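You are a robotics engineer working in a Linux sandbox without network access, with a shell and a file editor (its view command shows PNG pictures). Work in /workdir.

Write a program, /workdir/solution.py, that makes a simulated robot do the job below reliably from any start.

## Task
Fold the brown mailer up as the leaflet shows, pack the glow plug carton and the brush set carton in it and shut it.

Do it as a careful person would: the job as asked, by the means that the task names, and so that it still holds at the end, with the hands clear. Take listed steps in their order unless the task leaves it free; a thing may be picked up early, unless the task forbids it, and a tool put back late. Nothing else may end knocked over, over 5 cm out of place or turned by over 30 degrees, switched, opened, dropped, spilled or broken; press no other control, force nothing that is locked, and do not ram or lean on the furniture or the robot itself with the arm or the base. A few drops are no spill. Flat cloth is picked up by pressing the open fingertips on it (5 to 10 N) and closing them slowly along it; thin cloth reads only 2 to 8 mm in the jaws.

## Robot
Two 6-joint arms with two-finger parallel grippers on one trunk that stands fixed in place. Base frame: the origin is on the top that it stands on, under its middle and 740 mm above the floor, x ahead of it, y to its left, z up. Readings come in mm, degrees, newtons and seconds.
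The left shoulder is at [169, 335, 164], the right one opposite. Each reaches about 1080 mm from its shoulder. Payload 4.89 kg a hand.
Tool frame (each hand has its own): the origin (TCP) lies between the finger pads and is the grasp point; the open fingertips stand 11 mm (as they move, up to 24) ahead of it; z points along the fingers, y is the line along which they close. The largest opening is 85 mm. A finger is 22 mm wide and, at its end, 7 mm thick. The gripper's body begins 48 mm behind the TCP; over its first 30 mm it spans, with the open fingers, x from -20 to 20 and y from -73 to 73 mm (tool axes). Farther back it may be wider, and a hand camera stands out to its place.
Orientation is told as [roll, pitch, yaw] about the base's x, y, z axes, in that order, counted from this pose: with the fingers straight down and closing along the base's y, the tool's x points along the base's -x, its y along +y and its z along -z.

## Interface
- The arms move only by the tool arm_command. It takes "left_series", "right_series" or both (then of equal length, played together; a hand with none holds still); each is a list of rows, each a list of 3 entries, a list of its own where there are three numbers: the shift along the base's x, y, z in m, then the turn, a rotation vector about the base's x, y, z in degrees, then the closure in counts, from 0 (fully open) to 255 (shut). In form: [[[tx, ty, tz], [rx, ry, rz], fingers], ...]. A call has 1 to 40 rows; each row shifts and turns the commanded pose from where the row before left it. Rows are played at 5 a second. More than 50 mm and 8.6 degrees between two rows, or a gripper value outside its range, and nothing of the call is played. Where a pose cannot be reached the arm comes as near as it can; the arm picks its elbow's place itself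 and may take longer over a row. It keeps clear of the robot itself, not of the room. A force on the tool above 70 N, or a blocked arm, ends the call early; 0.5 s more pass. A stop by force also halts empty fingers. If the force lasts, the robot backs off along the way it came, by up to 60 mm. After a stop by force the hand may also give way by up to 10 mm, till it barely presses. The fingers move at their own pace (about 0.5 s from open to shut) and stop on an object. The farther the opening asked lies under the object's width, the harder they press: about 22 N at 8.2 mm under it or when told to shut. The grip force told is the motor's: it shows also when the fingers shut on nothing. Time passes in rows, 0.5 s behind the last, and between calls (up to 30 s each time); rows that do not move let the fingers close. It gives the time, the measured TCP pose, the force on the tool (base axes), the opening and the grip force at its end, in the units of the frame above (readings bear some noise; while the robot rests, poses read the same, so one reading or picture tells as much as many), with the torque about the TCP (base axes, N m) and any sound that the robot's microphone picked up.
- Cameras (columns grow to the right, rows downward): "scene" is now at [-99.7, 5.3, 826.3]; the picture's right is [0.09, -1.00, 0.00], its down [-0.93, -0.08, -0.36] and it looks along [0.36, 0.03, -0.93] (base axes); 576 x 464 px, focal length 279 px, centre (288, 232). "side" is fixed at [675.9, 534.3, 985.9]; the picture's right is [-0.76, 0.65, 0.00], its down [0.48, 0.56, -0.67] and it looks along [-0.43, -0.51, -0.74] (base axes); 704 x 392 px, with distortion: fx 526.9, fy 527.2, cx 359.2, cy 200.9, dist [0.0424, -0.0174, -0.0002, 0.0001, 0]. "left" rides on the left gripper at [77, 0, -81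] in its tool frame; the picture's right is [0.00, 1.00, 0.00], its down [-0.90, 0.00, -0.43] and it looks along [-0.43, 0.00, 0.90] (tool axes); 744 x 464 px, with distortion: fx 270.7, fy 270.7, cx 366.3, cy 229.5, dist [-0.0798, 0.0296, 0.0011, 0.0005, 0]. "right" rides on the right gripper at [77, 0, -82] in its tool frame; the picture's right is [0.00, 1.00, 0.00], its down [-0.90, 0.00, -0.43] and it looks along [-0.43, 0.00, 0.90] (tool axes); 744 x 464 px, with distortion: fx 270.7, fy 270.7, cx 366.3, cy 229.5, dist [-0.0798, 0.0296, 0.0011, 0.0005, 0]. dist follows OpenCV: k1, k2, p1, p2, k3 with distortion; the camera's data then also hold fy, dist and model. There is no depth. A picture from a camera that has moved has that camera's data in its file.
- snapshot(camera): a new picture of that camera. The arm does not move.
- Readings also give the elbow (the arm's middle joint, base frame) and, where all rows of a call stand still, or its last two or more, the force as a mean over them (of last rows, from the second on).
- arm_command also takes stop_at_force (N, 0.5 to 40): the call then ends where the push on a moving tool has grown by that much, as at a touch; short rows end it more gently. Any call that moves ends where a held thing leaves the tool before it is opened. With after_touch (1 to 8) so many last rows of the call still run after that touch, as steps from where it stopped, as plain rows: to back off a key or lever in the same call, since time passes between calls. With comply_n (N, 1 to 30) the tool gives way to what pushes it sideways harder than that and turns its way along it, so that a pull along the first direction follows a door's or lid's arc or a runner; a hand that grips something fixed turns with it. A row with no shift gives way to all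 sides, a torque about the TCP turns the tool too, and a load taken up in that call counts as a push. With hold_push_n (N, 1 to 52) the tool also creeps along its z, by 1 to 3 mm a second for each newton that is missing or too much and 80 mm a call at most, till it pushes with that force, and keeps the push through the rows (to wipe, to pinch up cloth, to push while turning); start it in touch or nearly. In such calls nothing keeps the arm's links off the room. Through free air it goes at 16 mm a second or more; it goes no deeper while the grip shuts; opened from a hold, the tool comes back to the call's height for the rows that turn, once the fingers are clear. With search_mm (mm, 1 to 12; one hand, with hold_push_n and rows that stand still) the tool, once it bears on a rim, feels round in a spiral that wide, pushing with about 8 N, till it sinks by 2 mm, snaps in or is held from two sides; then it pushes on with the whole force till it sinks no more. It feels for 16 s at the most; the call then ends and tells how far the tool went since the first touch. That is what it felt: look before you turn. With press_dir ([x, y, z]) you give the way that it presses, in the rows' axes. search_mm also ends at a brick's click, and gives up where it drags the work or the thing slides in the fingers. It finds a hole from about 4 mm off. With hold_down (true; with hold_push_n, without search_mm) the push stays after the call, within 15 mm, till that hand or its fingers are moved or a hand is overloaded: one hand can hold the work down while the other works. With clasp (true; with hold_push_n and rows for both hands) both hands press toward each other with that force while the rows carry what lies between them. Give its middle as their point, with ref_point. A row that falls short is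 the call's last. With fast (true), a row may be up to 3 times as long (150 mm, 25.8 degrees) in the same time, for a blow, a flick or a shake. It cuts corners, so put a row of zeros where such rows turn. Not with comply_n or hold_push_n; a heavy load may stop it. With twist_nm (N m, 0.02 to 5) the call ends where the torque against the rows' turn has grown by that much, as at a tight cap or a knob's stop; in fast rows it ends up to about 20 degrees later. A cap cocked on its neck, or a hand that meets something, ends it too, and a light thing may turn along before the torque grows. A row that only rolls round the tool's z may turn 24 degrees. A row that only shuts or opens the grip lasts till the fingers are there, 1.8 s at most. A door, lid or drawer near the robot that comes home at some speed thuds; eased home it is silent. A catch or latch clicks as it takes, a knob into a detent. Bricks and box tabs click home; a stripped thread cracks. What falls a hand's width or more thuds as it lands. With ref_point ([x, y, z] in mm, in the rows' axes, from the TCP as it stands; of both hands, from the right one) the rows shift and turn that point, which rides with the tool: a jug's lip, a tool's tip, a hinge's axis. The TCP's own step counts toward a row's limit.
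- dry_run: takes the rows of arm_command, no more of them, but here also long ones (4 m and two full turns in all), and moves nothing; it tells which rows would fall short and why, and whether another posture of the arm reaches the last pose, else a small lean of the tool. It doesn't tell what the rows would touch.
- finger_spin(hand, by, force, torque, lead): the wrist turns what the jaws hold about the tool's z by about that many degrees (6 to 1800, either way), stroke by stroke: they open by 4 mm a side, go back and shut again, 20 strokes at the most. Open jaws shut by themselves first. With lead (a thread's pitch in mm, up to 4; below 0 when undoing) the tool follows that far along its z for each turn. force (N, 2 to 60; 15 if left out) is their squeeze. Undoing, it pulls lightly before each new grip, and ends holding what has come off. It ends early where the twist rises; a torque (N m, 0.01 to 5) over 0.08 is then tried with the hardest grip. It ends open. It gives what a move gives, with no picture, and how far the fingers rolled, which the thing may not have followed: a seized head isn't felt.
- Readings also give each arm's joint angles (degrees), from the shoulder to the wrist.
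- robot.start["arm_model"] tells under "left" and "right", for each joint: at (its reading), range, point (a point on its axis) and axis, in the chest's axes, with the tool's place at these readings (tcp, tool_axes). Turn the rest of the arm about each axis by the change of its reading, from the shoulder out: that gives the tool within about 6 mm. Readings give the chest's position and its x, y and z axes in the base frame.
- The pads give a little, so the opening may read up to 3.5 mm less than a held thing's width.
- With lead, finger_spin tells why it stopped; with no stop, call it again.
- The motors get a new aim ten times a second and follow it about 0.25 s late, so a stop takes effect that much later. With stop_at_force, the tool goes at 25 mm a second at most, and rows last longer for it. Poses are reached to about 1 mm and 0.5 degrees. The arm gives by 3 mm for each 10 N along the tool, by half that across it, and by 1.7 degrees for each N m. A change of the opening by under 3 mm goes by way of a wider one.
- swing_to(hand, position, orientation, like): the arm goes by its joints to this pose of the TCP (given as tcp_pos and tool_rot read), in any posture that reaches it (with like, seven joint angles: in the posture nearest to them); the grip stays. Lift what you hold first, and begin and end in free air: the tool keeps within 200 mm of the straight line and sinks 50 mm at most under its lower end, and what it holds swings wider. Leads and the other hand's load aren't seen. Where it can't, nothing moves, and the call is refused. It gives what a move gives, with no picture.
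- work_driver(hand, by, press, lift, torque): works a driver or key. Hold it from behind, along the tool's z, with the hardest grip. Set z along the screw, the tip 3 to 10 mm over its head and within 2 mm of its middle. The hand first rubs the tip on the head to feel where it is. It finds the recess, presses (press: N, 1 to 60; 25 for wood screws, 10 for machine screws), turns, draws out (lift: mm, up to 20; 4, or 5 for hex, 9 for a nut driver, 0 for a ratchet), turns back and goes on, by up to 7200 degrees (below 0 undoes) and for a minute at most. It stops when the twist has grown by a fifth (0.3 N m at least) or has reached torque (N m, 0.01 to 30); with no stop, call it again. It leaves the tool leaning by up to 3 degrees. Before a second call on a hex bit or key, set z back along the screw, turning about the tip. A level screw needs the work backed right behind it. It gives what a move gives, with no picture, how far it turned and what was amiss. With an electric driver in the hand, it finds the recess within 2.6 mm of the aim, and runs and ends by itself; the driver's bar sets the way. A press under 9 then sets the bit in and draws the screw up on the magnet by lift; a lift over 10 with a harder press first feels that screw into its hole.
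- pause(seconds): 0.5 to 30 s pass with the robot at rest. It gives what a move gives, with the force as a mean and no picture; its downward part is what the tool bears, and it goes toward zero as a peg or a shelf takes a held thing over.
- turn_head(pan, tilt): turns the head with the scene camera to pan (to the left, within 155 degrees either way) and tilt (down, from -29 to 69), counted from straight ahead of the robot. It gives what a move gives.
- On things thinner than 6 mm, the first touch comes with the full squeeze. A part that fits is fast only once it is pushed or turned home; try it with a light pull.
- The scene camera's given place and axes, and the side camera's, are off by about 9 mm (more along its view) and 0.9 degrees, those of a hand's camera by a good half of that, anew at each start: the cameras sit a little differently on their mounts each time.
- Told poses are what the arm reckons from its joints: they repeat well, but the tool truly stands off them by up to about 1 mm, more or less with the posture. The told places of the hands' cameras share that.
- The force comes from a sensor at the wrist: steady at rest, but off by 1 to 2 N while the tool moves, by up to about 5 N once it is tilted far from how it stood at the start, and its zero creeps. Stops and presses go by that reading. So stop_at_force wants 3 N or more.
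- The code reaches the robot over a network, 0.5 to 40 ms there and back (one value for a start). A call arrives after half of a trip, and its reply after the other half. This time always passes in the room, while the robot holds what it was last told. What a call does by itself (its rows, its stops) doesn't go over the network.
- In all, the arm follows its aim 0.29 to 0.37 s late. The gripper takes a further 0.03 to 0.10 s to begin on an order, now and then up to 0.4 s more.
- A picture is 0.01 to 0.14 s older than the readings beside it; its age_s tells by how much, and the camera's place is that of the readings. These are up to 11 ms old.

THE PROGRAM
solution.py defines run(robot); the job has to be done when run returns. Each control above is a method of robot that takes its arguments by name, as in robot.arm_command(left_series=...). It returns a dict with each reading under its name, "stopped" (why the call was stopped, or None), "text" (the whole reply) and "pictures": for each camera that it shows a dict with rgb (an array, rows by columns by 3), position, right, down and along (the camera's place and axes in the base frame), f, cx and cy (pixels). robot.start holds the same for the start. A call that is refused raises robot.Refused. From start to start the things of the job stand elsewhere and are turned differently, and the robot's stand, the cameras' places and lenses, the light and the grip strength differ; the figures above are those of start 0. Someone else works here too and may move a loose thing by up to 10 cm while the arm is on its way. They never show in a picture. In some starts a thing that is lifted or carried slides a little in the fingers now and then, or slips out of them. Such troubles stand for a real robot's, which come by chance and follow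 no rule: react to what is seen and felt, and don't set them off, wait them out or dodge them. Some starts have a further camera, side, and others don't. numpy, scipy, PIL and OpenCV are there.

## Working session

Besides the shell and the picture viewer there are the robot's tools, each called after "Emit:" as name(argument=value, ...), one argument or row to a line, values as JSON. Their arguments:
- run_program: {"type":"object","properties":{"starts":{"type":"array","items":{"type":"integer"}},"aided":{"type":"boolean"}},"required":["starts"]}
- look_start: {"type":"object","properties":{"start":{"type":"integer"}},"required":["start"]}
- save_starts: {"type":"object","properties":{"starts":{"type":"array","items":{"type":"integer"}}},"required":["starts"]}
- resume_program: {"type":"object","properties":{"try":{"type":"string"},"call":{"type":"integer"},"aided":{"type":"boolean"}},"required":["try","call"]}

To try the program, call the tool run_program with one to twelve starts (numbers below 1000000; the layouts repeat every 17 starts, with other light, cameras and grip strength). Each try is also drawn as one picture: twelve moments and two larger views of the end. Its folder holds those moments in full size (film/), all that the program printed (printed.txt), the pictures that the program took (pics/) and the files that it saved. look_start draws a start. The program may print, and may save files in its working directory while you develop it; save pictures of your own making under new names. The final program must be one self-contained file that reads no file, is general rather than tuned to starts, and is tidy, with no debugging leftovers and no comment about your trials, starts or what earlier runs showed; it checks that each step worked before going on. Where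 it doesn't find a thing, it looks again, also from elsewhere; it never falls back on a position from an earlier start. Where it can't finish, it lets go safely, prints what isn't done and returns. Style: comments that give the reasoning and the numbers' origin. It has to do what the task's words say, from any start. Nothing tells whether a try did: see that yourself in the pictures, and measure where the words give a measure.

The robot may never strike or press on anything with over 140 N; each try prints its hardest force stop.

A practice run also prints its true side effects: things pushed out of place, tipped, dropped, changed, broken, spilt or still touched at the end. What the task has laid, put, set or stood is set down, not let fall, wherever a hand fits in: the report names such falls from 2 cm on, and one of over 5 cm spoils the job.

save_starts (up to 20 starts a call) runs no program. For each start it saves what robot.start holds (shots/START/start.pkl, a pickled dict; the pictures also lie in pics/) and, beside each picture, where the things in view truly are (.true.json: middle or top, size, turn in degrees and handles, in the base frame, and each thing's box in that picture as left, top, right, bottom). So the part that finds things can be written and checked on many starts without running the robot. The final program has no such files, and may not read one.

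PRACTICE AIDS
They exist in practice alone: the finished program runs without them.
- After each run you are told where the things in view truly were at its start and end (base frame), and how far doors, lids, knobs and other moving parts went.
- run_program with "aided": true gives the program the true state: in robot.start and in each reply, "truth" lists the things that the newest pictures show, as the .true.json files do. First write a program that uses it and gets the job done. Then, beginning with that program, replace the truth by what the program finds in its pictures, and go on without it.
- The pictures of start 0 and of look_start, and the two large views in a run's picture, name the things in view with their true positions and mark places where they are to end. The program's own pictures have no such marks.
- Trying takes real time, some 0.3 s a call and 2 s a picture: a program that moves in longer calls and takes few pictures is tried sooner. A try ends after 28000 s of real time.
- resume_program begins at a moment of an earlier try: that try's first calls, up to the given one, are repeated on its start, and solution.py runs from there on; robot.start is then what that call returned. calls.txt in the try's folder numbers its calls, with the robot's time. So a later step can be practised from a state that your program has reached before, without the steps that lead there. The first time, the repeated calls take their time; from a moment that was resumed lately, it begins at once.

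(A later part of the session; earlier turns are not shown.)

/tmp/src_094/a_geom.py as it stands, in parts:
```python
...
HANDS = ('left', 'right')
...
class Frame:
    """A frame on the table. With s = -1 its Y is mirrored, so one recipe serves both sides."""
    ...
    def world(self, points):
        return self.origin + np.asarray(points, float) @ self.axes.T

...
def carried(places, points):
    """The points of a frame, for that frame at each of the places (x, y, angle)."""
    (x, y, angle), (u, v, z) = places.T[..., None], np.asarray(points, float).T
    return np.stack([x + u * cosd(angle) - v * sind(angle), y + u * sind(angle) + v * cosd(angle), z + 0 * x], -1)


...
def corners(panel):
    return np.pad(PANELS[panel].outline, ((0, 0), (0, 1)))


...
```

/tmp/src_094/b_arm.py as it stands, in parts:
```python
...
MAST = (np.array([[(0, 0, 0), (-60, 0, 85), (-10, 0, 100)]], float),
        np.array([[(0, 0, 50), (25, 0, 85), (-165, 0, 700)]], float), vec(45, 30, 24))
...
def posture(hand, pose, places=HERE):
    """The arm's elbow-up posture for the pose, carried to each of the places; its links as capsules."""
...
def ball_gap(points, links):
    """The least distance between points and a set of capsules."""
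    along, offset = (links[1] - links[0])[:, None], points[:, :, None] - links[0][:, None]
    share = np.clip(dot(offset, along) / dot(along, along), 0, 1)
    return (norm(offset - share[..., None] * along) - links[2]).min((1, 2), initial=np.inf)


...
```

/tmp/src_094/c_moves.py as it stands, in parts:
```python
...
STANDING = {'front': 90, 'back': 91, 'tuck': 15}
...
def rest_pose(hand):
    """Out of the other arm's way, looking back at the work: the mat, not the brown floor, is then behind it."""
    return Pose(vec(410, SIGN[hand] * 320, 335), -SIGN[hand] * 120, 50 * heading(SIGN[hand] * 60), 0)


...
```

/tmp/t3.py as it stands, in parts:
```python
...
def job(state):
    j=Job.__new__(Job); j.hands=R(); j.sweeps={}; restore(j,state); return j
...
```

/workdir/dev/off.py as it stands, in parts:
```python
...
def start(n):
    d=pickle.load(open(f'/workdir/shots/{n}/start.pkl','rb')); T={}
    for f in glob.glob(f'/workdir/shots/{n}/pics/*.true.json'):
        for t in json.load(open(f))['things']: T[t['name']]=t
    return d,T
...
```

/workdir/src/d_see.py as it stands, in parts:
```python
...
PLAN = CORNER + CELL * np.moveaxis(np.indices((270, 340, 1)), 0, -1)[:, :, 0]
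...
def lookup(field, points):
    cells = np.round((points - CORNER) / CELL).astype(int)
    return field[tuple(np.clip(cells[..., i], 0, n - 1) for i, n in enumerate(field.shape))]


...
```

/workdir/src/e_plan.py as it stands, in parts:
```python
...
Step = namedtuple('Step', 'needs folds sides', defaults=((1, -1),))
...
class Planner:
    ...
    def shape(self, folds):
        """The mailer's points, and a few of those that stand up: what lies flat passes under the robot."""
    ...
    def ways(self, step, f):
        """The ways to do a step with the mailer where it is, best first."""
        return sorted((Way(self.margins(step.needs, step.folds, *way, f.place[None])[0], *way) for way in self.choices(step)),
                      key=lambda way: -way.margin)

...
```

```bash
cd /workdir; cat src/f_job.py
```

```text
# ---------------------------------------------------------------- the job

RAISED, SQUARE = 13, 83
# From the hands' rest, a half-hidden carton is placed up to this many mm wrong.
FAR_DOUBT = 40
# The TCP's heights for crossing over the work; the open lid's tuck reaches up to 210.
HEIGHTS = 275, 350, 440


class Job:
    def __init__(self, robot):
        self.robot, self.hands = robot, Hands(robot)
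        self.frame = self.planner = self.trying = self.holder = None
        self.folds, self.errors = dict.fromkeys(FOLDS, 0), np.zeros(18)
        self.cartons, self.packed = {}, []
        self.unlifted, self.locked, self.sweeps = set(ENDS), set(), dict.fromkeys(FOLDS, 0)

    # ------------------------------------------------------------ looking

    def view(self, camera):
        picture = self.robot.snapshot(camera=camera)['pictures'][camera]
        links = [posture(hand, self.hands.pose(hand)).links for hand in HANDS] + [MAST]
        links = [np.concatenate([part[i][0] if i < 2 else part[i] for part in links]) for i in range(3)]
        return View(camera, picture, links, self.errors.reshape(3, 6)[CAMERAS.index(camera)])

    def views_from_above(self):
        views = []
        for hand in HANDS:
            self.travel(hand, second_view(hand, self.frame.world((60, 0, 0))), (310, 380))
            views.append(self.view(hand))
            self.retire(hand)
        return views

    def spot_cartons(self, views, doubt=0):
        """Note the places of the cartons that these pictures show, unless they are within doubt of the known ones."""
        for carton in CARTONS:
            place = None if carton in self.packed else carton_in(views, carton, self.planner.room.inside > -15)
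            if place is not None and (carton not in self.cartons or norm((place - self.cartons[carton])[:2]) >= doubt):
                self.cartons[carton] = place

    def seek(self, carton):
        """If a carton's place is not known, look with all cameras, swinging the arms aside in turn till it shows."""
        if carton in self.cartons:
            return self.cartons[carton]
        for i in range(4):
            for hand in sorted(HANDS, key=lambda hand: self.hands.pose(hand).tcp[2]):
                self.retire(hand, idle_poses(hand)[i])
            self.spot_cartons([self.view(camera) for camera in CAMERAS], FAR_DOUBT)
            if carton in self.cartons:
                break
        self.retire_both()
        if carton not in self.cartons:
            self.spot_cartons(self.views_from_above(), FAR_DOUBT)
        if carton not in self.cartons:
            raise Trouble(f'the {carton.name} was not found')
        return self.cartons[carton]

    def mailer_in(self, views):
        """A locked side holds its own creases and the two walls."""
        held = [name for s in self.locked for name in ('front', 'back', *((name, s) for name in EARS + FLAP))]
        return mailer_in(views, self.frame.place, self.folds, self.errors, [name for name in FOLDS if name not in held])

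    def look(self):
        """Bring both hands to rest and find the mailer's place and folds anew."""
        self.retire_both()
        views = [self.view(camera) for camera in CAMERAS]
        found = self.mailer_in(views)
        if not found:
            views += self.views_from_above()
            found = self.mailer_in(views)
        self.robot.keep(views, self.folds, self.frame, found, mailer_in.stats)  # dev
        if not found:
            raise Trouble('the mailer cannot be made out')
        # A flat panel's outline hardly changes with a few degrees, and over the table's edge it shows none,
        # so an untouched crease counts as flat.
        self.frame = Frame(*found[0])
        self.folds = {name: a if self.folds[name] or abs(a) > RAISED else 0 for name, a in found[1].items()}
        self.folds.update({name: 0 for end in self.unlifted for name in ENDS[end]})
        self.spot_cartons(views, FAR_DOUBT)
        self.arrange()

    def confirm(self, hand):
        """Just before this hand comes down on the mailer: make sure that it still lies where it did."""
        found = self.mailer_in([self.view('scene'), self.view(OTHER[hand])])
        if found and effort(self.frame.place, found[0]) > 9:
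            self.trying = None
            raise Trouble('the mailer has been moved')

    def footprint(self, carton):
        return filled(Frame(*self.cartons[carton]).world(carton_corners(carton)))

    def blank(self):
        """The part of the plan that the mailer covers."""
        return np.any([filled(self.frame.world(corners(name) @ rotation.T + shift))
                       for name, (rotation, shift) in placed(self.folds).items()], 0)

    def arrange(self, handled=None):
        """Tell the planner what is in the way: of the mailer, or else of the carton that is handled."""
        self.planner.room.arrange([self.footprint(carton) for carton in self.cartons if carton != handled],
                                  handled and self.blank())

    def survey(self):
        """If the work cannot be made out, look again with the head turned a little."""
        for pan in (0, 12, -12):
            self.robot.turn_head(pan=pan, tilt=69)
            try:
                return self.measure()
            except Trouble as trouble:
                print('Looking again:', trouble)
        raise Trouble('the mailer and the cartons could not all be found')

    def measure(self):
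        """Find the table, the things on it and the cameras' errors."""
        hands, self.cartons, self.errors = self.hands, {}, np.zeros(18)
        views = [self.view('scene')]
        for hand in HANDS:
            here = hands.pose(hand)
            hands.move(hand, here._replace(tcp=vec(*here.tcp[:2], 380)))
        for hand in sorted(HANDS, key=lambda hand: -SIGN[hand] * hands.pose(hand).tcp[1]):
            hands.move(hand, raised(rest_pose(hand), 50), rest_pose(hand))
        views += [self.view(camera) for camera in CAMERAS]
        room = Room(views)
        self.frame, self.planner = Frame(*blank_in(views, room.inside > 0)), Planner(room)
        self.spot_cartons(views)
        room.furnish(views, np.any([self.blank(), *map(self.footprint, self.cartons)], 0))
        views += self.views_from_above()
        before, after = (mailer_near([view], self.frame.place, {}, 48, 8) for view in (views[1], self.view('scene')))
        if effort(before, after) > 15:
            raise Trouble('the mailer was moved between the pictures')
        place, self.errors = calibrated(views, self.frame.place)
        self.frame = Frame(*place)
        self.robot.keep(views, self.folds, self.frame, (place, self.folds), calibrated.n)  # dev
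        self.spot_cartons(views)
        for carton in CARTONS:
            self.seek(carton)
        room.furnish(views[:4], np.any([self.blank(), *map(self.footprint, self.cartons)], 0))

    # ------------------------------------------------------------ getting about

    def route(self, hand, pose, heights=HEIGHTS, laden=False):
        """Take the best route that the robot's own check passes; whether the hand got there."""
        hands = self.hands
        hands.settle(hand)
        points = self.frame.world(card_points(self.folds, 18))
        routes = self.planner.routes(hand, hands.pose(hand), pose, hands.pose(OTHER[hand]), points[points[:, 2] > 12], heights, laden)
        way = next((way for way in routes if hands.can(hand, *way)), None)
        if way:
            hands.move(hand, *way)
        return norm(hands.pose(hand).tcp - pose.tcp) < 6

    def travel(self, hand, pose, heights=HEIGHTS, laden=False):
        """If the other arm bars all routes and holds nothing, it is swung aside."""
        other = OTHER[hand]
        for aside in [None] + idle_poses(other)[2:] * (other != self.holder):
            if (aside is None or self.route(other, aside)) and self.route(hand, pose, heights, laden):
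                return
        raise Trouble(f'the {hand} arm finds no way to where it should go')

    def retire(self, hand, pose=None):
        pose = pose or rest_pose(hand)
        if norm(self.hands.pose(hand).tcp - pose.tcp) > 10:
            self.travel(hand, pose)

    def retire_both(self):
        """The hand that is nearer the other's side goes first."""
        for hand in 2 * sorted(HANDS, key=lambda hand: SIGN[hand] * self.hands.pose(hand).tcp[1]):
            with contextlib.suppress(Trouble):
                self.retire(hand)

    @contextlib.contextmanager
    def holding(self, hand, pose, force, draw=0 * UP):
        """Press the work down, drawing it sideways with the force `draw` only: the table's friction
        is a third of the load. The arm gives 1 mm for 3 N, so it goes on pressing while the other works."""
        hands = self.hands
        self.travel(hand, withdrawn(pose, 100))
        self.confirm(hand)
        free = hands.weigh(hand, withdrawn(pose, 15))
        hands.move(hand, *[raised(pose, z) for z in steps(4, -2, 1.5)])
        for share in (0.5, 0.8, 1, 1):
            surplus = hands.force(hand) - free - share * (force * UP - draw)
            hands.weigh(hand, shifted(hands.aim[hand], np.clip(surplus / (4, 4, 3.2), -4, 4)), step=1.5)
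        if (hands.force(hand) - free)[2] < force / 2:
            raise Trouble('the holding hand met nothing')
        self.holder = hand
        yield
        self.retire(OTHER[hand])
        self.holder = None
        hands.move(hand, withdrawn(hands.pose(hand), 100))

    def clear_hands(self):
        """After a mishap: put down what is still held, open the fingers and draw them back from the work."""
        hands, self.holder = self.hands, None
        hands.settle(*HANDS)
        for hand in sorted(HANDS, key=lambda hand: abs(hands.force(hand)[2])):
            if any(self.holds(hand, carton) for carton in CARTONS):
                hands.feel(hand, raised(hands.aim[hand], 25 - hands.aim[hand].tcp[2]), 8)
            pose = hands.pose(hand)
            if pose.tcp[2] < 240:
                pose = pose._replace(w=np.clip(hands.width(hand) + 12, 30, 85) if hands.width(hand) > 1 else 0)
                aside = [shifted(pose, 40 * (heading(a) + UP)) for a in range(0, 360, 45)]
                aside.sort(key=lambda out: -self.planner.free_margin(hand, [out], hands.pose(OTHER[hand]))[0] if self.planner else 0)
                ways = [withdrawn(pose, by) for by in (90, 60, 30)] + aside
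                out = next((out for out in ways if hands.can(hand, blend(pose, out, 1.3))), withdrawn(pose, 15))
                with contextlib.suppress(Trouble):
                    hands.move(hand, pose, out, step=20)
        if self.planner:
            self.retire_both()

    def prepare(self, step, then=None):
        """Slide the mailer to a fit place for the step, if need be. Returns the way to do it."""
        for enough in (ENOUGH, 4, 1, -3):
            step = step._replace(folds=dict(self.folds))
            way = self.planner.ways(step, self.frame)[0]
            if way.margin >= enough:
                break
            panel, handle = ('front', front_handle_needs) if self.folds['front'] > RAISED else ('tuck', tuck_handle_needs)
            # A lid that is half down hangs over the handle.
            handy = slope(panel, self.folds) > RAISED and self.folds['back'] + self.folds['lid'] < 110
            slide = handy and self.planner.slide(handle, step, then, self.frame)
            if not slide:
                break
            self.trying = (handle, *slide[0][1:])
            self.slide(panel, *slide)
            self.look()
        if way.margin < 1:
            self.planner.barred = []
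            way = self.planner.ways(step._replace(folds=dict(self.folds)), self.frame)[0]
        print(step.needs.__name__, way, self.frame.place)  # dev
        self.trying = (step.needs, *way[1:])
        if way.margin < -3:
            raise Trouble('no place was found where the arms can do the next step')
        return way.hand, self.frame.side(way.s), way.option

    def pinch(self, hand, way):
        """Close on a panel. Returns by how much the fingers were held off, which later poses must add."""
        hands = self.hands
        self.travel(hand, way[0])
        if not self.holder:
            self.confirm(hand)
        hands.move(hand, *way[1:], way[-1], step=20)
        self.check_pinch(hand)
        return hands.pose(hand).tcp - way[-1].tcp

    def check_pinch(self, hand):
        if not 1.5 < self.hands.width(hand) < 9:
            raise Trouble('the fingers did not close on the card')

    def release(self, hand):
        free = self.hands.aim[hand]._replace(w=30)
        self.hands.move(hand, free, free, withdrawn(free, 70), step=25)

    def slide(self, panel, grip, places):
        hands, hand = self.hands, grip.hand
        print('slide', grip, np.array(places).round().tolist())  # dev

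        def way(place):
            return catch_way(Frame(*place, grip.s), panel, self.folds, *grip.option)
        lift = max(0, self.pinch(hand, way(places[0]))[2])
        path = [place for a, b in zip(places, places[1:]) for place in between(a, b, int(effort(a, b) / 22) + 2)[1:]]
        hands.move(hand, *[raised(way(place)[-1], lift + 1) for place in (places[0], *path)], step=30)
        hands.move(hand, raised(way(places[-1])[-1], lift))
        self.release(hand)
        self.frame = Frame(*places[-1])

    # ------------------------------------------------------------ the cartons

    def reach(self, hand, idle, poses):
        """Bring the hand to the first of these low poses, if it can go through them all."""
        try:
            self.retire(OTHER[hand], idle)
            self.travel(hand, poses[0], (150, 90, 275, 350))
        except Trouble:
            return False
        return self.hands.can(hand, *poses[1:])

    def holds(self, hand, carton):
        return self.hands.opening[hand] == 0 and abs(self.hands.width(hand) - carton.size[1] + 1) < 5

    def grasp(self, carton, grasp):
        """From just above the carton: look whether it is still there, go down and close on it."""
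        hands, hand, before = self.hands, grasp.hand, self.cartons.pop(carton)
        place = carton_in([self.view(hand)], carton, norm(PLAN - before * (1, 1, 0)) < 70)
        print('hover', before, place)  # dev
        if place is None:
            return False
        place[2] = before[2] + wrap(2 * (place[2] - before[2])) / 2
        self.cartons[carton] = place
        if effort(before, place) > 40:
            return False
        pose = carton_grasp(Frame(*place), carton, grasp.cam, grasp.lean)
        hands.move(hand, raised(pose, 30))
        if not hands.feel(hand, pose, 8):
            hands.grip(hand, 0)
            if self.holds(hand, carton):
                return True
        hands.move(hand, hands.aim[hand]._replace(w=pose.w), raised(pose, 45))
        return False

    def pick(self, carton, suits):
        """Close on the carton with a grasp that suits, first shoving it to where that can be done."""
< truncated lines 301-344 >
...k_load(hand, carton)
        hands.feel(hand, raised(down, 0.5), 8)
        hands.grip(hand, carton.size[1] + 24)
        hands.move(hand, raised(hands.pose(hand), 45))
        self.cartons[carton] = spot

    def handy(self, carton, suits=lambda grasp: True):
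        """Whether upright fingers can pick the carton up, with a grasp that suits."""
        place = self.seek(carton)
        self.arrange(carton)
        grasps, worth = self.planner.grasps(carton, place[None], (0,))
        return any(value >= 10 and suits(grasp) for grasp, value in zip(grasps, worth[:, 0]))

    def park(self, carton):
        """Put a carton out of the mailer's way, where it is easily picked up again."""
        grasp = self.pick(carton, lambda grasp: self.planner.parking(carton, grasp) is not None)
        with self.carrying(carton, grasp):
            self.set_down(carton, grasp, self.planner.parking(carton, grasp))

    def next_parking(self):
        """Park a carton that needs it; False if neither does."""
        for carton in CARTONS:
            if aloofness(self.seek(carton)) < 0 or not self.handy(carton):
                self.park(carton)
                return True
        self.arrange()
        return False

    # ------------------------------------------------------------ the walls

    def lift_edge(self, panel, needs, then=None, top=80):
        """Press a fingertip's side against the card's edge and take it up by friction."""
        hands, length = self.hands, EDGE[panel]
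        hand, f, (y, cam) = self.prepare(Step(needs, None), then)
        first = max(0, slope(panel, self.folds) - 2)

        def at(u, a=first):
            return edge_pose(f, panel, y, cam, u, a)
        outward = at(1).tcp - at(0).tcp
        with self.holding(OTHER[hand], edge_hold(f, panel, y), 35, 5.5 * outward * vec(1, 1, 0)):
            self.travel(hand, raised(at(length + 8), 100))
            free = hands.weigh(hand, raised(at(length + 8), 12))
            hands.move(hand, raised(at(length + 8), 3), step=5)
            if (hands.weigh(hand, at(length + 8), step=1.5) - free)[2] > 4:
                raise Trouble(f'the fingers came down on the {panel} instead of beside it')
            u = length - 1.5
            for _ in range(7):
                push = (hands.weigh(hand, at(u), step=5) - free) @ outward
                if push > 10:
                    break
                u -= min((12.5 - push) / 2.8, 3)
            else:
                raise Trouble(f'the edge of the {panel} was not felt')
            u += (push - 13) / 2.8
            self.unlifted.discard(panel)
            hands.move(hand, *[at(u - 1.5 * a / top, 0.96 * a) for a in (3, 7, 12, 18, *steps(25, top, 7.5)) if a > first])
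            hands.wait(2)
            hands.move(hand, at(length + 8, top - 12), at(length + 20, 48), raised(at(length + 20, 48), 40), step=20)
            self.folds[panel] = 38

    def sweep(self, hand, there, back):
        self.travel(hand, there[0])
        self.hands.move(hand, there[1])
        self.hands.move(hand, *there[2:-1], step=25)
        self.hands.move(hand, there[-1], step=5)
        self.hands.wait(DWELL)
        self.hands.move(hand, *back, step=30)

    def square_front(self, then):
        hand, f, (holding_cam, cam) = self.prepare(Step(front_needs, None), then)
        with self.holding(OTHER[hand], corner_hold(f, holding_cam), 32):
            self.sweep(hand, *front_sweep(f, cam))
            self.folds.update({'front': STANDING['front'], ('front ear', 1): -32, ('front ear', -1): -32})

    def square_back(self):
        """The tuck is the handle by which lid and back wall are drawn up, till a finger can get behind them."""
        hands = self.hands
        hand, f, (y, cam) = self.prepare(Step(back_needs, None), Step(side_needs, STANDING))
        with self.holding(OTHER[hand], flap_hold(f, y), 32):
            if self.folds['back'] < 48:
                way = catch_way(f, 'tuck', self.folds, 0, cam)
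                r = 24 + 1.5 - self.pinch(hand, way) @ tool_axes(way[-1].cam, way[-1].lean)[:, 2]
                first = self.folds['back'] + 0.6 * self.folds['lid']
                hands.move(hand, *[carry_pose(f, a, cam, r) for a in steps(first, 115, 7.5)])
                hands.wait(3)
                hands.move(hand, *[carry_pose(f, a, cam, r) for a in steps(107, 64, 9)])
                self.release(hand)
                self.folds.update(back=57, lid=0, tuck=STANDING['tuck'])
            self.sweep(hand, *back_sweep(f, cam))
            self.sweeps['back'] += 1
            self.folds.update({'back': STANDING['back'], ('back ear', 1): -34, ('back ear', -1): -34})

    def first_edge(self):
        """The flat blank has no handle yet: it is shoved until one of its two ends can be lifted."""
        edges = [Step(needs, dict(self.folds)) for needs in (front_edge_needs, tuck_edge_needs)]
        for _ in range(5):
            front, tuck = (self.planner.ways(step, self.frame)[0].margin for step in edges)
            pushes = self.planner.pushes(self.frame, edges)[:5] if max(tuck, front) < ENOUGH else []
            hand, way = next(((hand, way) for hand, way in pushes if self.reach(hand, None, way)), (None, None))
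            if not hand:
                break
            print('push', hand, self.frame.local(way[2].tcp), way[3].tcp - way[2].tcp)  # dev
            self.confirm(hand)
            self.hands.move(hand, *way[1:], step=12)
            self.look()
        self.lift_edge(*(('tuck', tuck_edge_needs) if tuck >= min(front, ENOUGH) else ('front', front_edge_needs)))

    def next_wall(self):
        """Do what the front and back walls still lack; False if they stand."""
        front, tuck = slope('front', self.folds), slope('tuck', self.folds)
        # The back wall yields a little when its ears are folded, and at 80 degrees they stand too high for
        # the side walls to close over them. So it should be fully square; after several sweeps less will do.
        if self.folds['back'] >= max(SQUARE, 93 - 3 * self.sweeps['back']):
            return False
        if max(front, tuck) <= RAISED:
            self.first_edge()
        elif front <= RAISED:
            self.lift_edge('front', front_edge_needs, Step(front_needs, {**self.folds, 'front': 38}))
        elif front < SQUARE and self.folds['back'] < 30:
            self.square_front(Step(tuck_edge_needs if tuck <= RAISED else back_needs, {**self.folds, 'front': 88}))
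        elif tuck <= RAISED:
            self.lift_edge('tuck', tuck_edge_needs, Step(back_needs, {**self.folds, 'tuck': 38}))
        else:
            self.square_back()
        return True

    def persist(self, advance, tries):
        """Go on with a stage until it has nothing left to do, looking after every move."""
        for _ in range(tries):
            self.trying = None
            try:
                if not advance():
                    return
                self.planner.barred = []
            except Trouble as trouble:
                print('Trying again:', trouble)
                self.planner.barred.append(self.trying)
                self.clear_hands()
            self.look()
        raise Trouble('too many attempts failed')

    # ------------------------------------------------------------ the sides

    def next_side(self):
        """Fold a side's ears, wall and wing while the other hand clamps the front wall; False if both are done."""
        hands = self.hands
        # A wing that was folded twice is square enough, unless the pictures show it far off.
        sides = tuple(s for s in (1, -1) if s not in self.locked
                      or self.folds['wing', s] < (SQUARE, SQUARE, 75, -np.inf)[self.sweeps['wing', s]])
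        if not sides:
            return False
        hand, f, _ = self.prepare(Step(side_needs, None, sides))
        holder, way = OTHER[hand], clamp_way(f)
        self.travel(holder, way[0])
        self.confirm(holder)
        hands.move(holder, *way[1:], step=25)
        hands.grip(holder, 0)
        self.check_pinch(holder)
        self.holder = holder
        hands.move(holder, clamp_pose(f, 8), clamp_pose(f, -2), step=4)
        if f.s not in self.locked:
            for ear in EARS:
                if self.folds[ear, f.s] < SQUARE and not self.half_rolled(f.s):
                    self.sweep(hand, *ear_sweep(f, ear, self.folds[ear, f.s]))
                self.folds[ear, f.s] = 90
            self.roll(hand, f)
            self.folds['back'] = STANDING['back']
        self.sweep(hand, *wing_sweep(f, self.folds['back'], self.folds['wing', f.s]))
        self.folds['wing', f.s] = 86
        self.sweeps['wing', f.s] += 1
        self.retire(hand)
        self.holder = None
        hands.move(holder, clamp_pose(f, 8), *way[::-1], step=25)
        return True

    def half_rolled(self, s):
        return self.folds['outer', s] > 25 and self.folds['top', s] + self.folds['inner', s] > 45

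    def roll(self, hand, f):
        """Roll the side wall over the ears till its two tabs click into the base."""
        hands, holder = self.hands, OTHER[hand]
        enter, rise, tip, home = roll_way(f)
        if self.half_rolled(f.s):
            way = reroll_way(f, self.folds['outer', f.s])
            self.travel(hand, way[0])
            hands.move(hand, *way[1:], *tip[-2:], step=10)
        else:
            hands.move(holder, clamp_pose(f, 8), clamp_pose(f, 8, 0, 8), step=4, swing=2)
            self.travel(hand, enter[0])
            hands.move(hand, *enter[1:], step=20)
            hands.move(holder, clamp_pose(f, 8), clamp_pose(f, -4), step=4, swing=2)
            hands.move(hand, *rise, step=20)
            hands.move(hand, *tip, step=10)
        self.folds.update({(name, f.s): a for name, a in zip(FLAP, SPRUNG_BACK)})
        hands.heard = ''
        hands.move(hand, *home[:3], step=10, swing=5)
        hands.move(hand, *home[3:], step=1.5)
        for z, step in ((12, 4), (6, 2), (1, 2)):
            hands.move(hand, lock_pose(f, z, 0), step=step)
        print('clicks', hands.heard.count('click'))  # dev
        hands.move(hand, lock_pose(f, 16, 0), lock_pose(f, 16, 30), lock_pose(f, 45, 30, 15), lock_pose(f, 100, 30, 6))
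        if hands.heard.count('click') < 2:
            raise Trouble('the side wall did not click home')
        self.folds.update({(name, f.s): 90 for name in FLAP})
        self.locked.add(f.s)

    # ------------------------------------------------------------ packing and shutting

    def open_lid(self):
        """Bend the lid back and the tuck forward, out of the packing hand's way; False if they stand so."""
        hands = self.hands
        if self.folds['lid'] < -12 and self.folds['tuck'] > 40:
            return False
        hand, f, (y,) = self.prepare(Step(open_needs, None), Step(shut_needs, {**self.folds, **OPEN}))
        with self.holding(OTHER[hand], rim_hold(f), 22):
            self.pinch(hand, catch_way(f, 'tuck', self.folds, y))
            there, back = opening_way(f, self.folds, y)
            hands.move(hand, *there, step=15)
            hands.wait(DWELL)
            hands.move(hand, *back, step=15)
            self.release(hand)
            self.folds.update(OPEN)
        return True

    def next_packing(self):
        """Lay a carton in the box, the larger one first; False if both are in."""
        hands, f = self.hands, self.frame
        carton = next((carton for carton in CARTONS if carton not in self.packed), None)
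        if not carton:
            return False
        if (abs(f.local(self.seek(carton))[:2]) < (45, 75)).all():
            self.packed.append(carton)
            del self.cartons[carton]
            return True

        def best_pose(grasp):
            poses = [pack_pose(f, carton, cam) for cam in (90, -90)]
            margins = [self.planner.free_margin(grasp.hand, [pose, raised(pose, 95)], grasp.idle)[0] for pose in poses]
            return poses[np.argmax(margins)] if max(margins) > 0 else None
        if not self.handy(carton, best_pose):
            self.park(carton)
            return True
        grasp = self.pick(carton, lambda grasp: grasp.lean == 0 and best_pose(grasp))
        hand, pose = grasp.hand, best_pose(grasp)
        over, loose = raised(pose, 90), carton.size[1] + 7
        with self.carrying(carton, grasp):
            self.travel(hand, shifted(over, -45 * f.axes[:, 0]), (over.tcp[2], 275), laden=True)
            self.check_load(hand, carton)
            self.confirm(hand)
            hands.move(hand, over, raised(pose, 45), step=20)
            # Down till the carton lies on something or the knuckles meet the walls, 12 mm short of the floor.
            hands.feel(hand, raised(pose, CARD), 5)
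            self.check_load(hand, carton)
        hands.grip(hand, loose)
        hands.move(hand, over._replace(w=loose), step=20)
        if not in_box(self.view(hand), f, carton):
            raise Trouble(f'the {carton.name} is not seen in the box')
        print('in box', in_box.share)  # dev
        self.packed.append(carton)
        return True

    def shut_lid(self):
        """Guide the tuck in behind the front wall and press the lid home; False if it stays shut."""
        hands = self.hands
        if self.folds['lid'] + self.folds['back'] >= 173:
            return False
        hand, f, _ = self.prepare(Step(shut_needs, None))
        # The box's place is known to 3 mm or so: each new attempt bends the tuck in by that much more.
        guiding = guiding_way(f, self.folds, 2 + 3 * min(self.sweeps['lid'], 2))
        pressing, leaving = pressing_way(f, self.folds)
        with self.holding(OTHER[hand], rim_hold(f), 22):
            self.travel(hand, guiding[0])
            free = hands.force(hand)
            self.sweeps['lid'] += 1
            hands.move(hand, *guiding[1:], step=5)
            if hands.width(hand) > guiding[-1].w + 5 or (hands.force(hand) - free)[2] > 15:
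                self.folds.update(lid=30, tuck=65)
                raise Trouble('the tuck did not go in')
            hands.move(hand, *pressing, step=10)
            hands.wait(DWELL)
            hands.move(hand, *leaving, step=8)
            self.folds.update(front=90, back=90, lid=90, tuck=90)
        return True


def run(robot):
    job = Job(robot)
    stages = [('clearing the cartons out of the way', job.next_parking, 7),
              ('raising the front and back walls', job.next_wall, 14),
              ('folding the sides', job.next_side, 10),
              ('opening the lid', job.open_lid, 4),
              ('packing the cartons', job.next_packing, 8),
              ('shutting the lid', job.shut_lid, 5)]
    try:
        job.survey()
        while stages:
            job.persist(*stages[0][1:])
            stages.pop(0)
        print('The mailer is folded, packed and shut.')
    except (Trouble, robot.Refused) as trouble:
        job.clear_hands()
        print(f'Stopped because {trouble}. Not done: {", ".join(stage[0] for stage in stages)}.')
```

```bash
cd /workdir; cat /tmp/t5.py; grep -n "def back_needs" -A22 src/*.py; grep -n "def front_handle_needs" -A14 src/*.py; grep -n "def rest_pose" -A22 src/*.py; cat /tmp/c1.txt | tail -1
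```

```text
import sys; sys.path.insert(0,'/tmp'); from t3 import *
j=job('/workdir/runs/091_start207/state_214.pkl'); P=j.planner
for place,back in (((180,-147,-163),91),((180,-144,-170),91),((126,128,40),91),((163,111,30),91)):
    f=Frame(*place); folds={**j.folds,'back':back}
    high=f.world(P.shape(folds)[1])
    print(place,'rest',[ball_gap(high[None],posture(h,rest_pose(h)).links)[0].round() for h in HANDS],'mast',ball_gap(high[None],MAST).round(),'handles',[(round(w.margin),*w[1:]) for w in P.ways(Step(front_handle_needs,folds),f)[:4]])
folds={**dict.fromkeys(FOLDS,0),'front':88,'tuck':38,('front ear',1):-32,('front ear',-1):-32}
t=time.time(); m=P.best_margins(Step(back_needs,folds),PLACES); print(time.time()-t)
for i in np.argsort(-m)[:40]: print(PLACES[i].astype(int).tolist(),round(m[i]),end='; ')
src/c_moves.py:296:def back_needs(f, folds, y, cam):
src/c_moves.py-297-    there, back = back_sweep(f, cam)
src/c_moves.py-298-    poses = [(there[-1], 154), (there[13], 128), (there[1], 60), (back[-1], 91), (there[0], 91)]
src/c_moves.py-299-    poses += [(catch_way(f, 'tuck', folds, 0, cam)[1], 15), (carry_pose(f, 80, cam), 80), (carry_pose(f, 115, cam), 115)]
src/c_moves.py-300-    return flap_hold(f, y), [(pose, {**folds, 'back': a}) for pose, a in poses]
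src/c_moves.py-301-
src/c_moves.py-302-
src/c_moves.py-303-def side_needs(f, folds):
src/c_moves.py-304-    enter, rise, tip, home = roll_way(f)
src/c_moves.py-305-    poses = [way[i] for way in (ear_sweep(f, EARS[0])[0], ear_sweep(f, EARS[1])[0], wing_sweep(f)[0]) for i in (1, 9, -1)]
src/c_moves.py-306-    poses += [tip[4], home[0], lock_pose(f, 1, 0)]
src/c_moves.py-307-    rising = [(pose, {**folds, ('outer', 1): a}) for pose, a in ((enter[1], 12), (rise[4], 45))]
src/c_moves.py-308-    return clamp_pose(f), [(pose, folds) for pose in poses] + rising
src/c_moves.py-309-
src/c_moves.py-310-
src/c_moves.py-311-def open_needs(f, folds, y):
src/c_moves.py-312-    there = opening_way(f, folds, y)[0]
src/c_moves.py-313-    return rim_hold(f), [(there[0], folds), (there[-1], {**folds, 'lid': -62, 'tuck': 110})]
src/c_moves.py-314-
src/c_moves.py-315-
src/c_moves.py-316-def shut_needs(f, folds):
src/c_moves.py-317-    poses = [(fork_pose(f, *corner), {**folds, 'lid': corner[0], 'tuck': corner[1]})
src/c_moves.py-318-             for corner in [(-25, 62, 38, 50), *SHUTTING[::3]]]
src/c_moves.py:327:def front_handle_needs(f, folds, y):
src/c_moves.py-328-    return handle_needs(f, folds, 'front', y)
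src/c_moves.py-329-
src/c_moves.py-330-
src/c_moves.py-331-def tuck_handle_needs(f, folds, y):
src/c_moves.py-332-    return handle_needs(f, folds, 'tuck', y)
src/c_moves.py-333-
src/c_moves.py-334-
src/c_moves.py-335-# The front wall has a thumb notch in its middle.
src/c_moves.py-336-OPTIONS = {front_edge_needs: [(y, cam) for y in (28, -28, 58, -58) for cam in (180, 0)],
src/c_moves.py-337-           tuck_edge_needs: [(y, cam) for y in (0, 42, -42) for cam in (0, 180)],
src/c_moves.py-338-           front_needs: [(holding_cam, cam) for holding_cam in (0, 180) for cam in (90, 180)],
src/c_moves.py-339-           back_needs: [(y, cam) for y in (-205, -175) for cam in (90, -90)],
src/c_moves.py-340-           side_needs: [()], open_needs: [(25,)], shut_needs: [()],
src/c_moves.py-341-           front_handle_needs: [(26,), (-26,), (58,), (-58,)], tuck_handle_needs: [(0,), (40,), (-40,)]}
src/c_moves.py:18:def rest_pose(hand):
src/c_moves.py-19-    """Out of the other arm's way, looking back at the work: the mat, not the brown floor, is then behind it."""
src/c_moves.py-20-    return Pose(vec(410, SIGN[hand] * 320, 335), -SIGN[hand] * 120, 50 * heading(SIGN[hand] * 60), 0)
src/c_moves.py-21-
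src/c_moves.py-22-
src/c_moves.py-23-def second_view(hand, middle):
src/c_moves.py-24-    """Over the blank with the camera turned half round from rest: the two pictures tell its mount's error."""
src/c_moves.py-25-    return Pose(vec(np.clip(middle[0] + 40, 270, 330), middle[1] / 2 + SIGN[hand] * 50, 310), SIGN[hand] * 90, 0 * UP, 0)
src/c_moves.py-26-
src/c_moves.py-27-
src/c_moves.py-28-def idle_poses(hand):
src/c_moves.py-29-    """At rest, or swung outwards so that the other arm can reach in beside this one's foot."""
src/c_moves.py-30-    s = SIGN[hand]
src/c_moves.py-31-    return [rest_pose(hand)] + [Pose(vec(60, s * 420, 380) + 370 * heading(s * a), s * (a + 200), 0 * UP, 0) for a in (0, 55, 110)]
src/c_moves.py-32-
src/c_moves.py-33-
src/c_moves.py-34-def against(f, panel, folds, point, cam, lean=(0, 0)):
src/c_moves.py-35-    """The shut fingertips (22 x 14 mm) laid against the outside of a panel, at this flat point."""
src/c_moves.py-36-    rotation, shift = placed(folds)[panel]
src/c_moves.py-37-    outward = -rotation[:, 2]
src/c_moves.py-38-    along = outward @ tool_axes(cam, vec(*lean, 0))
src/c_moves.py-39-    reach = 11 * abs(along[0]) + 7 * abs(along[1]) + 12 * max(0, along[2])
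src/c_moves.py-40-    return f.tip(rotation @ vec(*point, 0) + shift + reach * outward, cam, 0, lean)
5: front_edge-1r=25 front+1r=15 >l1(25)198,90,160 tuck_edge+1l=25 >l2(14)216,108,30 back+1l=25 side-1r=19 >l1(25)234,-90,-40 side+1l=25 open-1r=25 pack25/25 shut-1r=25 28s
```

```bash
cd /workdir; cat > /tmp/t6.py <<'E'
import sys; sys.path.insert(0,'/tmp'); from t3 import *
j=job('/workdir/runs/091_start207/state_214.pkl'); P=j.planner
for place in ((252,-162,-180),(162,-108,-130),(216,108,20),(108,-126,-40),(162,108,130),(126,-126,-40),(180,-147,-163),(163,111,30),(126,128,40)):
    f=Frame(*place); folds={**j.folds,**STANDING}
    high=f.world(P.shape(folds)[1])
    print(place,'rest',[ball_gap(high[None],posture(h,rest_pose(h)).links)[0].round() for h in HANDS],'mast',ball_gap(high[None],MAST).round(),'handles',[(round(w.margin),*w[1:]) for w in P.ways(Step(front_handle_needs,folds),f)[:3]], 'inside', lookup(P.room.inside, carried(f.place[None], corners('base'))).min().round())
E
OMP_NUM_THREADS=1 python3 /tmp/t6.py; for r in 091_start207 091_start211 094_start313 094_start309; do echo == $r; head -c 2500 runs/$r/printed.txt; done; cat /tmp/c1.txt | tail -1
```

```text
(252, -162, -180) rest [np.float64(261.0), np.float64(18.0)] mast [129.] handles [(2, 'left', 1, (26,)), (2, 'left', -1, (26,)), (2, 'right', -1, (26,))] inside 305.0
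(162, -108, -130) rest [np.float64(222.0), np.float64(47.0)] mast [43.] handles [(25, 'left', -1, (26,)), (25, 'left', 1, (-26,)), (25, 'left', -1, (-26,))] inside 165.0
(216, 108, 20) rest [np.float64(42.0), np.float64(225.0)] mast [133.] handles [(25, 'left', 1, (26,)), (25, 'right', -1, (26,)), (25, 'right', 1, (-26,))] inside 235.0
(108, -126, -40) rest [np.float64(233.0), np.float64(8.0)] mast [75.] handles [(22, 'right', -1, (26,)), (19, 'right', -1, (58,)), (19, 'right', 1, (-58,))] inside 115.0
(162, 108, 130) rest [np.float64(47.0), np.float64(221.0)] mast [44.] handles [(25, 'right', 1, (26,)), (25, 'right', 1, (-26,)), (25, 'right', -1, (-26,))] inside 160.0
(126, -126, -40) rest [np.float64(233.0), np.float64(-8.0)] mast [84.] handles [(23, 'right', -1, (26,)), (18, 'right', -1, (58,)), (13, 'right', 1, (-58,))] inside 130.0
(180, -147, -163) rest [np.float64(260.0), np.float64(-11.0)] mast [35.] handles [(2, 'right', -1, (26,)), (2, 'right', 1, (-26,)), (2, 'right', -1, (-58,))] inside 205.0
(163, 111, 30) rest [np.float64(-21.0), np.float64(221.0)] mast [91.] handles [(25, 'left', 1, (26,)), (20, 'left', 1, (58,)), (5, 'left', 1, (-26,))] inside 170.0
(126, 128, 40) rest [np.float64(-9.0), np.float64(235.0)] mast [76.] handles [(23, 'left', 1, (26,)), (17, 'left', 1, (58,)), (13, 'left', -1, (-58,))] inside 125.0
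== 091_start207
#185 446s l16 tip[106.7  10.5 259.1] F[ 0.7  0.2 -1. ] w0.0 oF[-3.1 -2.4 31.2] el125 j7 -25 the left upper arm leant on something, up to 15 N
Trying again: the left arm finds no way to where it should go
#187 450s r6 tip[  -2.2 -206.8   84.7] F[-0.1 -0.2  0. ] w85.2 oF[ 0.2  0.4 -0.2] el128 j7 -84 the left upper arm leant on something, up to 14 N
#214 next_wall done 1088s
#243 568s r5 tip[ 33.2 -88.8  26.6] F[-1.8 -8.2 35. ] w9.6 oF[ 1.1  5.7 29. ] el138 j7 22 heard: click, click
#313 734s l3 tip[32. 86. 26.] F[ 2.8 10.7 49. ] w9.6 oF[-1.8  2.9 27.7] el110 j7 96 heard: click, click
#329 next_side done 1630s
#428 shut_lid done 1896s
The mailer is folded, packed and shut.
== 091_start211
#126 255s l13 tip[291.6  41.7  17.1] F[-0.2  0.2  0.1] w0.0 oF[-0.4  0.4  3.4] el149 j7 81 stopped in row 6 (right hand): the force on the tool passed its limit at 70 N (the readings are from after th
#249 next_wall done 1213s
#291 683s l5 tip[ 30.8 -88.   18.6] F[ 3.8 -1.6 26. ] w9.7 oF[ 0.9  1.5 25.8] el130 j7 166 heard: click, click
#363 876s l5 tip[32.5 86.9 25.8] F[-1.3  1.7 28.6] w9.7 oF[ 2.7 -2.1 28. ] el141 j7 19 heard: click, click
#380 next_side done 1892s
#506 shut_lid done 2209s
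The mailer is folded, packed and shut.
== 094_start313
Trying again: the edge of the front was not felt
Trying again: the right arm was stopped: stopped in row 3 (right hand): the force on the tool passed its limit at 70 N (the readings are from after the stop); the commanded pose is now the measured one
The mailer is folded, packed and shut.
== 094_start309
Trying again: no place was found where the arms can do the next step
Trying again: no place was found where the arms can do the next step
Trying again: no place was found where the arms can do the next step
Trying again: no place was found where the arms can do the next step
Trying again: no place was found where the arms can do the next step
Trying again: no place was found where the arms can do the next step
Trying again: no place was found where the arms can do the next step
Trying again: no place was found where the arms can do the next step
Trying again: no place was found where the arms can do the next step
Trying again: no place was found where the arms can do the next step
Stopped because too many attempts failed. Not done: folding the sides, opening the lid, packing the cartons, shutting the lid.
5: front_edge-1r=25 front+1r=15 >l1(25)198,90,160 tuck_edge+1l=25 >l2(14)216,108,30 back+1l=25 side-1r=19 >l1(25)234,-90,-40 side+1l=25 open-1r=25 pack25/25 shut-1r=25 28s
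```

```bash
cd /workdir; cat /tmp/t3.py; cat > /tmp/t7.py <<'E'
import sys; sys.path.insert(0,'/tmp'); from t3 import *
j=job('/workdir/runs/091_start207/state_214.pkl'); P=j.planner
print(j.cartons, j.folds)
for place in ((252,-162,-180),(180,-147,-163),(216,144,170)):
    f=Frame(*place); folds={**j.folds,**STANDING}
    pts=f.world(P.shape(folds)[0]); fr=lookup(P.room.free,pts); print(place, fr.min(), pts[fr.argmin()].round())
    print([(round(w.margin),*w[1:]) for w in P.ways(Step(front_handle_needs,folds),f)[:6]])
import cv2
h=P.room.height; im=np.clip(h,0,255).astype(np.uint8); im=cv2.applyColorMap(im,cv2.COLORMAP_JET); im[P.room.inside<0]//=3
cv2.imwrite('/tmp/room.png',cv2.resize(im[::-1,::-1],None,fx=2,fy=2)); print(PLAN[0,0],PLAN[-1,-1],PLAN.shape)
E
OMP_NUM_THREADS=1 python3 /tmp/t7.py; ls runs/094_start309 runs/091_start207 | head -60
```

```text
import sys; sys.path.insert(0,'/workdir/dev'); import dbg; from dbg import *
import glob,re,json,pickle
from PIL import Image
class R: pass
def pic(d,n):
    p=json.load(open(f'{d}/pics/{n}.json')); p['rgb']=np.array(Image.open(f'{d}/pics/{n}.png').convert('RGB')); return p
def job(state):
    j=Job.__new__(Job); j.hands=R(); j.sweeps={}; restore(j,state); return j
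def refit(j,d,names):
    links=[posture(h,rest_pose(h)).links for h in HANDS]+[MAST]
    links=[np.concatenate([part[i][0] if i<2 else part[i] for part in links]) for i in range(3)]
    views=[View(n.split('_')[1],pic(d,n),links) for n in names]
    return views
if __name__=='__main__':
    st=sorted(int(p.split('_')[-1][:-4]) for p in glob.glob('/workdir/runs/091_start205/state_*.pkl'))
    j=job('/workdir/runs/091_start205/state_%d.pkl'%min(s for s in st if s>176)); print(j.frame.place,{short(k):v for k,v in j.folds.items() if v})
    views=refit(j,'/workdir/runs/094_start307',['228_scene','229_left','230_right'])
    print('fit',[mailer_near([v],j.frame.place,j.folds,40,10) for v in views])
    j.folds['back']=93
    for dx in ((0,0,0),(4,-4,1),(-4,4,-1),(-4,-4,0)):
        f=Frame(*(j.frame.place+dx)); step=Step(side_needs,dict(j.folds),(1,-1))
        print('handles',[(round(w.margin),*w[1:]) for w in j.planner.ways(Step(front_handle_needs,step.folds),f)[:6]])
        grip,places=j.planner.slide(front_handle_needs,step,None,f); print(dx,grip,np.round(places).tolist())
        hand=grip.hand; goal=catch_way(f.side(grip.s),'front',j.folds,*grip.option)[0]
        pts=f.world(card_points(j.folds,18)); card=pts[pts[:,2]>12]; other=rest_pose(OTHER[hand])
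        print('goal',goal,'clear',j.planner.clearance(hand,goal,other,card,False),'roll',posture(hand,goal).roll)
        for way in list(j.planner.routes(hand,rest_pose(hand),goal,other,card,HEIGHTS,False))[::3]:
            P=sampled(hand,way,30,15); print('  ',[p.tcp.round().tolist() for p in way],'clear %.0f own %.0f'%(min(j.planner.clearance(hand,p,other,card,False) for p in P),j.planner.free_margin(hand,P[:-1],other)[0]))
{Carton(name='brush set carton', colour='blue', size=(78, 48, 19)): array([ 245.5, -380.2,  -89.7]), Carton(name='glow plug carton', colour='yellow', size=(110, 52, 18)): array([ 360., -510.,  320.])} {'front': np.float64(80.0), 'back': np.float64(93.0), 'lid': 0, 'tuck': np.float64(8.0), ('front ear', 1): np.float64(-36.0), ('back ear', 1): np.float64(-33.0), ('wing', 1): 0, ('outer', 1): 0, ('top', 1): 0, ('inner', 1): 0, ('front ear', -1): np.float64(-35.0), ('back ear', -1): np.float64(-32.0), ('wing', -1): 0, ('outer', -1): 0, ('top', -1): 0, ('inner', -1): 0}
(252, -162, -180) -2.5 [ 220. -388.    0.]
[(2, 'left', 1, (26,)), (2, 'left', -1, (26,)), (2, 'right', -1, (26,)), (2, 'left', 1, (-26,)), (2, 'right', 1, (-26,)), (2, 'left', -1, (-26,))]
(180, -147, -163) -2.5 [ 246. -363.    0.]
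[(2, 'right', -1, (26,)), (2, 'right', 1, (-26,)), (2, 'right', -1, (-58,)), (2, 'right', 1, (58,)), (2, 'right', -1, (58,)), (2, 'right', 1, (-58,))]
(216, 144, 170) 79.96211 [269. 135.   0.]
[(6, 'right', 1, (26,)), (6, 'right', -1, (26,)), (6, 'right', 1, (-26,)), (6, 'right', -1, (-26,)), (6, 'right', 1, (58,)), (6, 'right', -1, (58,))]
[-500. -850.    0.] [845. 845.   0.] (270, 340, 3)
runs/091_start207:
calls.txt
film
film.png
log.txt
look020.pkl
look042.pkl
look070.pkl
look083.pkl
look111.pkl
look124.pkl
look149.pkl
look162.pkl
look214.pkl
look270.pkl
look283.pkl
look329.pkl
look354.pkl
look376.pkl
look402.pkl
look428.pkl
pics
printed.txt
solution.py
state_111.pkl
state_124.pkl
state_149.pkl
state_162.pkl
state_20.pkl
state_214.pkl
state_270.pkl
state_283.pkl
state_329.pkl
state_354.pkl
state_376.pkl
state_402.pkl
state_42.pkl
state_428.pkl
state_70.pkl
state_83.pkl

runs/094_start309:
calls.txt
film
film.png
pics
printed.txt
solution.py
```

View /tmp/room.png

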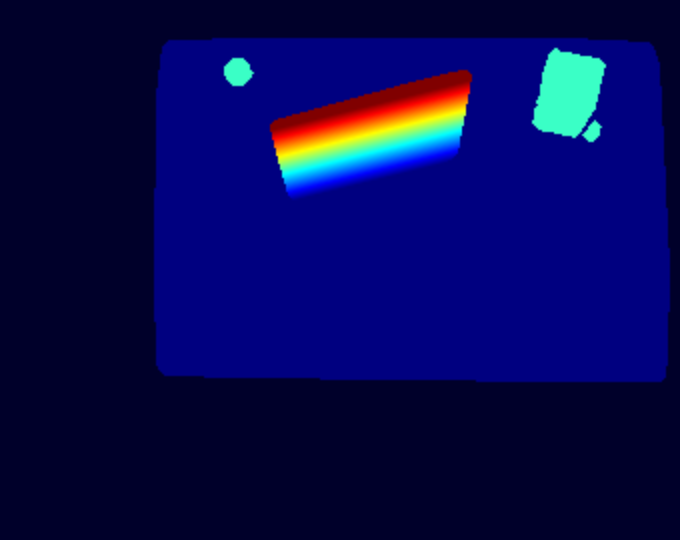

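```bash
cd /workdir; cat > /tmp/t8.py <<'E'
import sys; sys.path.insert(0,'/workdir/dev')
from off import start
for n in range(17):
    try:
        d,T=start(n)
    except Exception as e: print(n,e); continue
    print(n,[(k[:5],[round(v) for v in T[k]['centre'][:2]],round(T[k]['yaw'])) for k in ('brown mailer','glow plug carton','brush set carton') if k in T])
E
python3 /tmp/t8.py; sed -n 300,346p src/f_job.py
```

```text
0 [('brown', [277, 49], 80), ('glow ', [171, -321], -67), ('brush', [103, 297], 42)]
1 [('brown', [244, 5], 96), ('glow ', [192, -322], 45), ('brush', [224, 393], -39)]
2 [('brown', [120, -174], -84), ('glow ', [137, 196], -138), ('brush', [231, -367], 88)]
3 [('brown', [35, -178], -97), ('glow ', [168, 168], 19), ('brush', [247, -380], -92)]
4 [('brown', [242, 14], 114), ('glow ', [21, -252], -81), ('brush', [99, 272], 163)]
5 [('brown', [175, 55], 54), ('glow ', [99, -287], 131), ('brush', [205, 428], 87)]
6 [('brown', [236, 11], 74), ('glow ', [267, -333], -135), ('brush', [226, 299], -132)]
7 [('brown', [62, 178], -102), ('glow ', [291, 394], -128), ('brush', [188, -169], -38)]
8 [('brown', [214, -66], 116), ('glow ', [247, -419], 176), ('brush', [132, 274], -132)]
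9 [('brown', [134, -173], -60), ('glow ', [95, 190], 65), ('brush', [271, -415], 157)]
10 [('brown', [142, -71], -90), ('glow ', [173, 218], 7), ('brush', [308, -332], -130)]
11 [('brown', [265, -36], 112), ('glow ', [169, -330], -170), ('brush', [178, 301], -63)]
12 [('brown', [168, 50], -101), ('glow ', [295, 311], -126), ('brush', [22, -226], -38)]
13 [('brown', [214, -26], 105), ('glow ', [112, -272], 48), ('brush', [166, 279], 174)]
14 [('brown', [119, -154], -103), ('glow ', [140, 260], -116), ('brush', [289, -406], -130)]
15 [('brown', [188, 6], 113), ('glow ', [266, -332], 114), ('brush', [73, 288], -100)]
16 [('brown', [213, 68], 114), ('glow ', [167, -331], 106), ('brush', [291, 323], -96)]
        """Close on the carton with a grasp that suits, first shoving it to where that can be done."""
        for _ in range(6):
            place = self.seek(carton)
            self.arrange(carton)
            grasps, worth = self.planner.grasps(carton, place[None])
            fit = (grasps[i] for i in np.argsort(-worth[:, 0]) if worth[i, 0] > 0 and suits(grasps[i]))
            for grasp in itertools.islice(fit, 3):
                pose = carton_grasp(Frame(*place), carton, grasp.cam, grasp.lean)
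                print('grasp', carton.name, place, grasp.hand, grasp.idle.tcp, grasp[2:], worth.max())  # dev
                if self.reach(grasp.hand, grasp.idle, [raised(pose, 45), pose]):
                    if self.grasp(carton, grasp):
                        return grasp
                    break
            else:
                hand, _, poses = next((nudge for nudge in self.planner.nudges(carton, place)[:5] if self.reach(*nudge)), (None,) * 3)
                if not hand:
                    break
                print('nudge', carton.name, place, hand, poses[2].tcp - poses[1].tcp)  # dev
                del self.cartons[carton]
                self.hands.move(hand, *poses[1:], step=15)
        raise Trouble(f'the {carton.name} could not be picked up')

    @contextlib.contextmanager
    def carrying(self, carton, grasp):
        """Lift the carton; if anything then goes wrong while it is in the hand, put it back."""
        origin = self.cartons.pop(carton)
        try:
            self.hands.move(grasp.hand, raised(self.hands.aim[grasp.hand], 30))
            self.check_load(grasp.hand, carton)
            yield
        except Trouble:
            if self.holds(grasp.hand, carton):
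                self.set_down(carton, grasp, origin)
            raise

    def check_load(self, hand, carton):
        if not self.holds(hand, carton):
            raise Trouble(f'the {carton.name} slipped out of the fingers')

    def set_down(self, carton, grasp, spot):
        """It may have slid in the fingers, so the last part goes by touch."""
        hands, hand = self.hands, grasp.hand
        down = carton_grasp(Frame(*spot), carton, grasp.cam, grasp.lean, shut=True)
        self.travel(hand, raised(down, 30), (0, 130, 275), laden=True)
        self.check_load(hand, carton)
        hands.feel(hand, raised(down, 0.5), 8)
        hands.grip(hand, carton.size[1] + 24)
```

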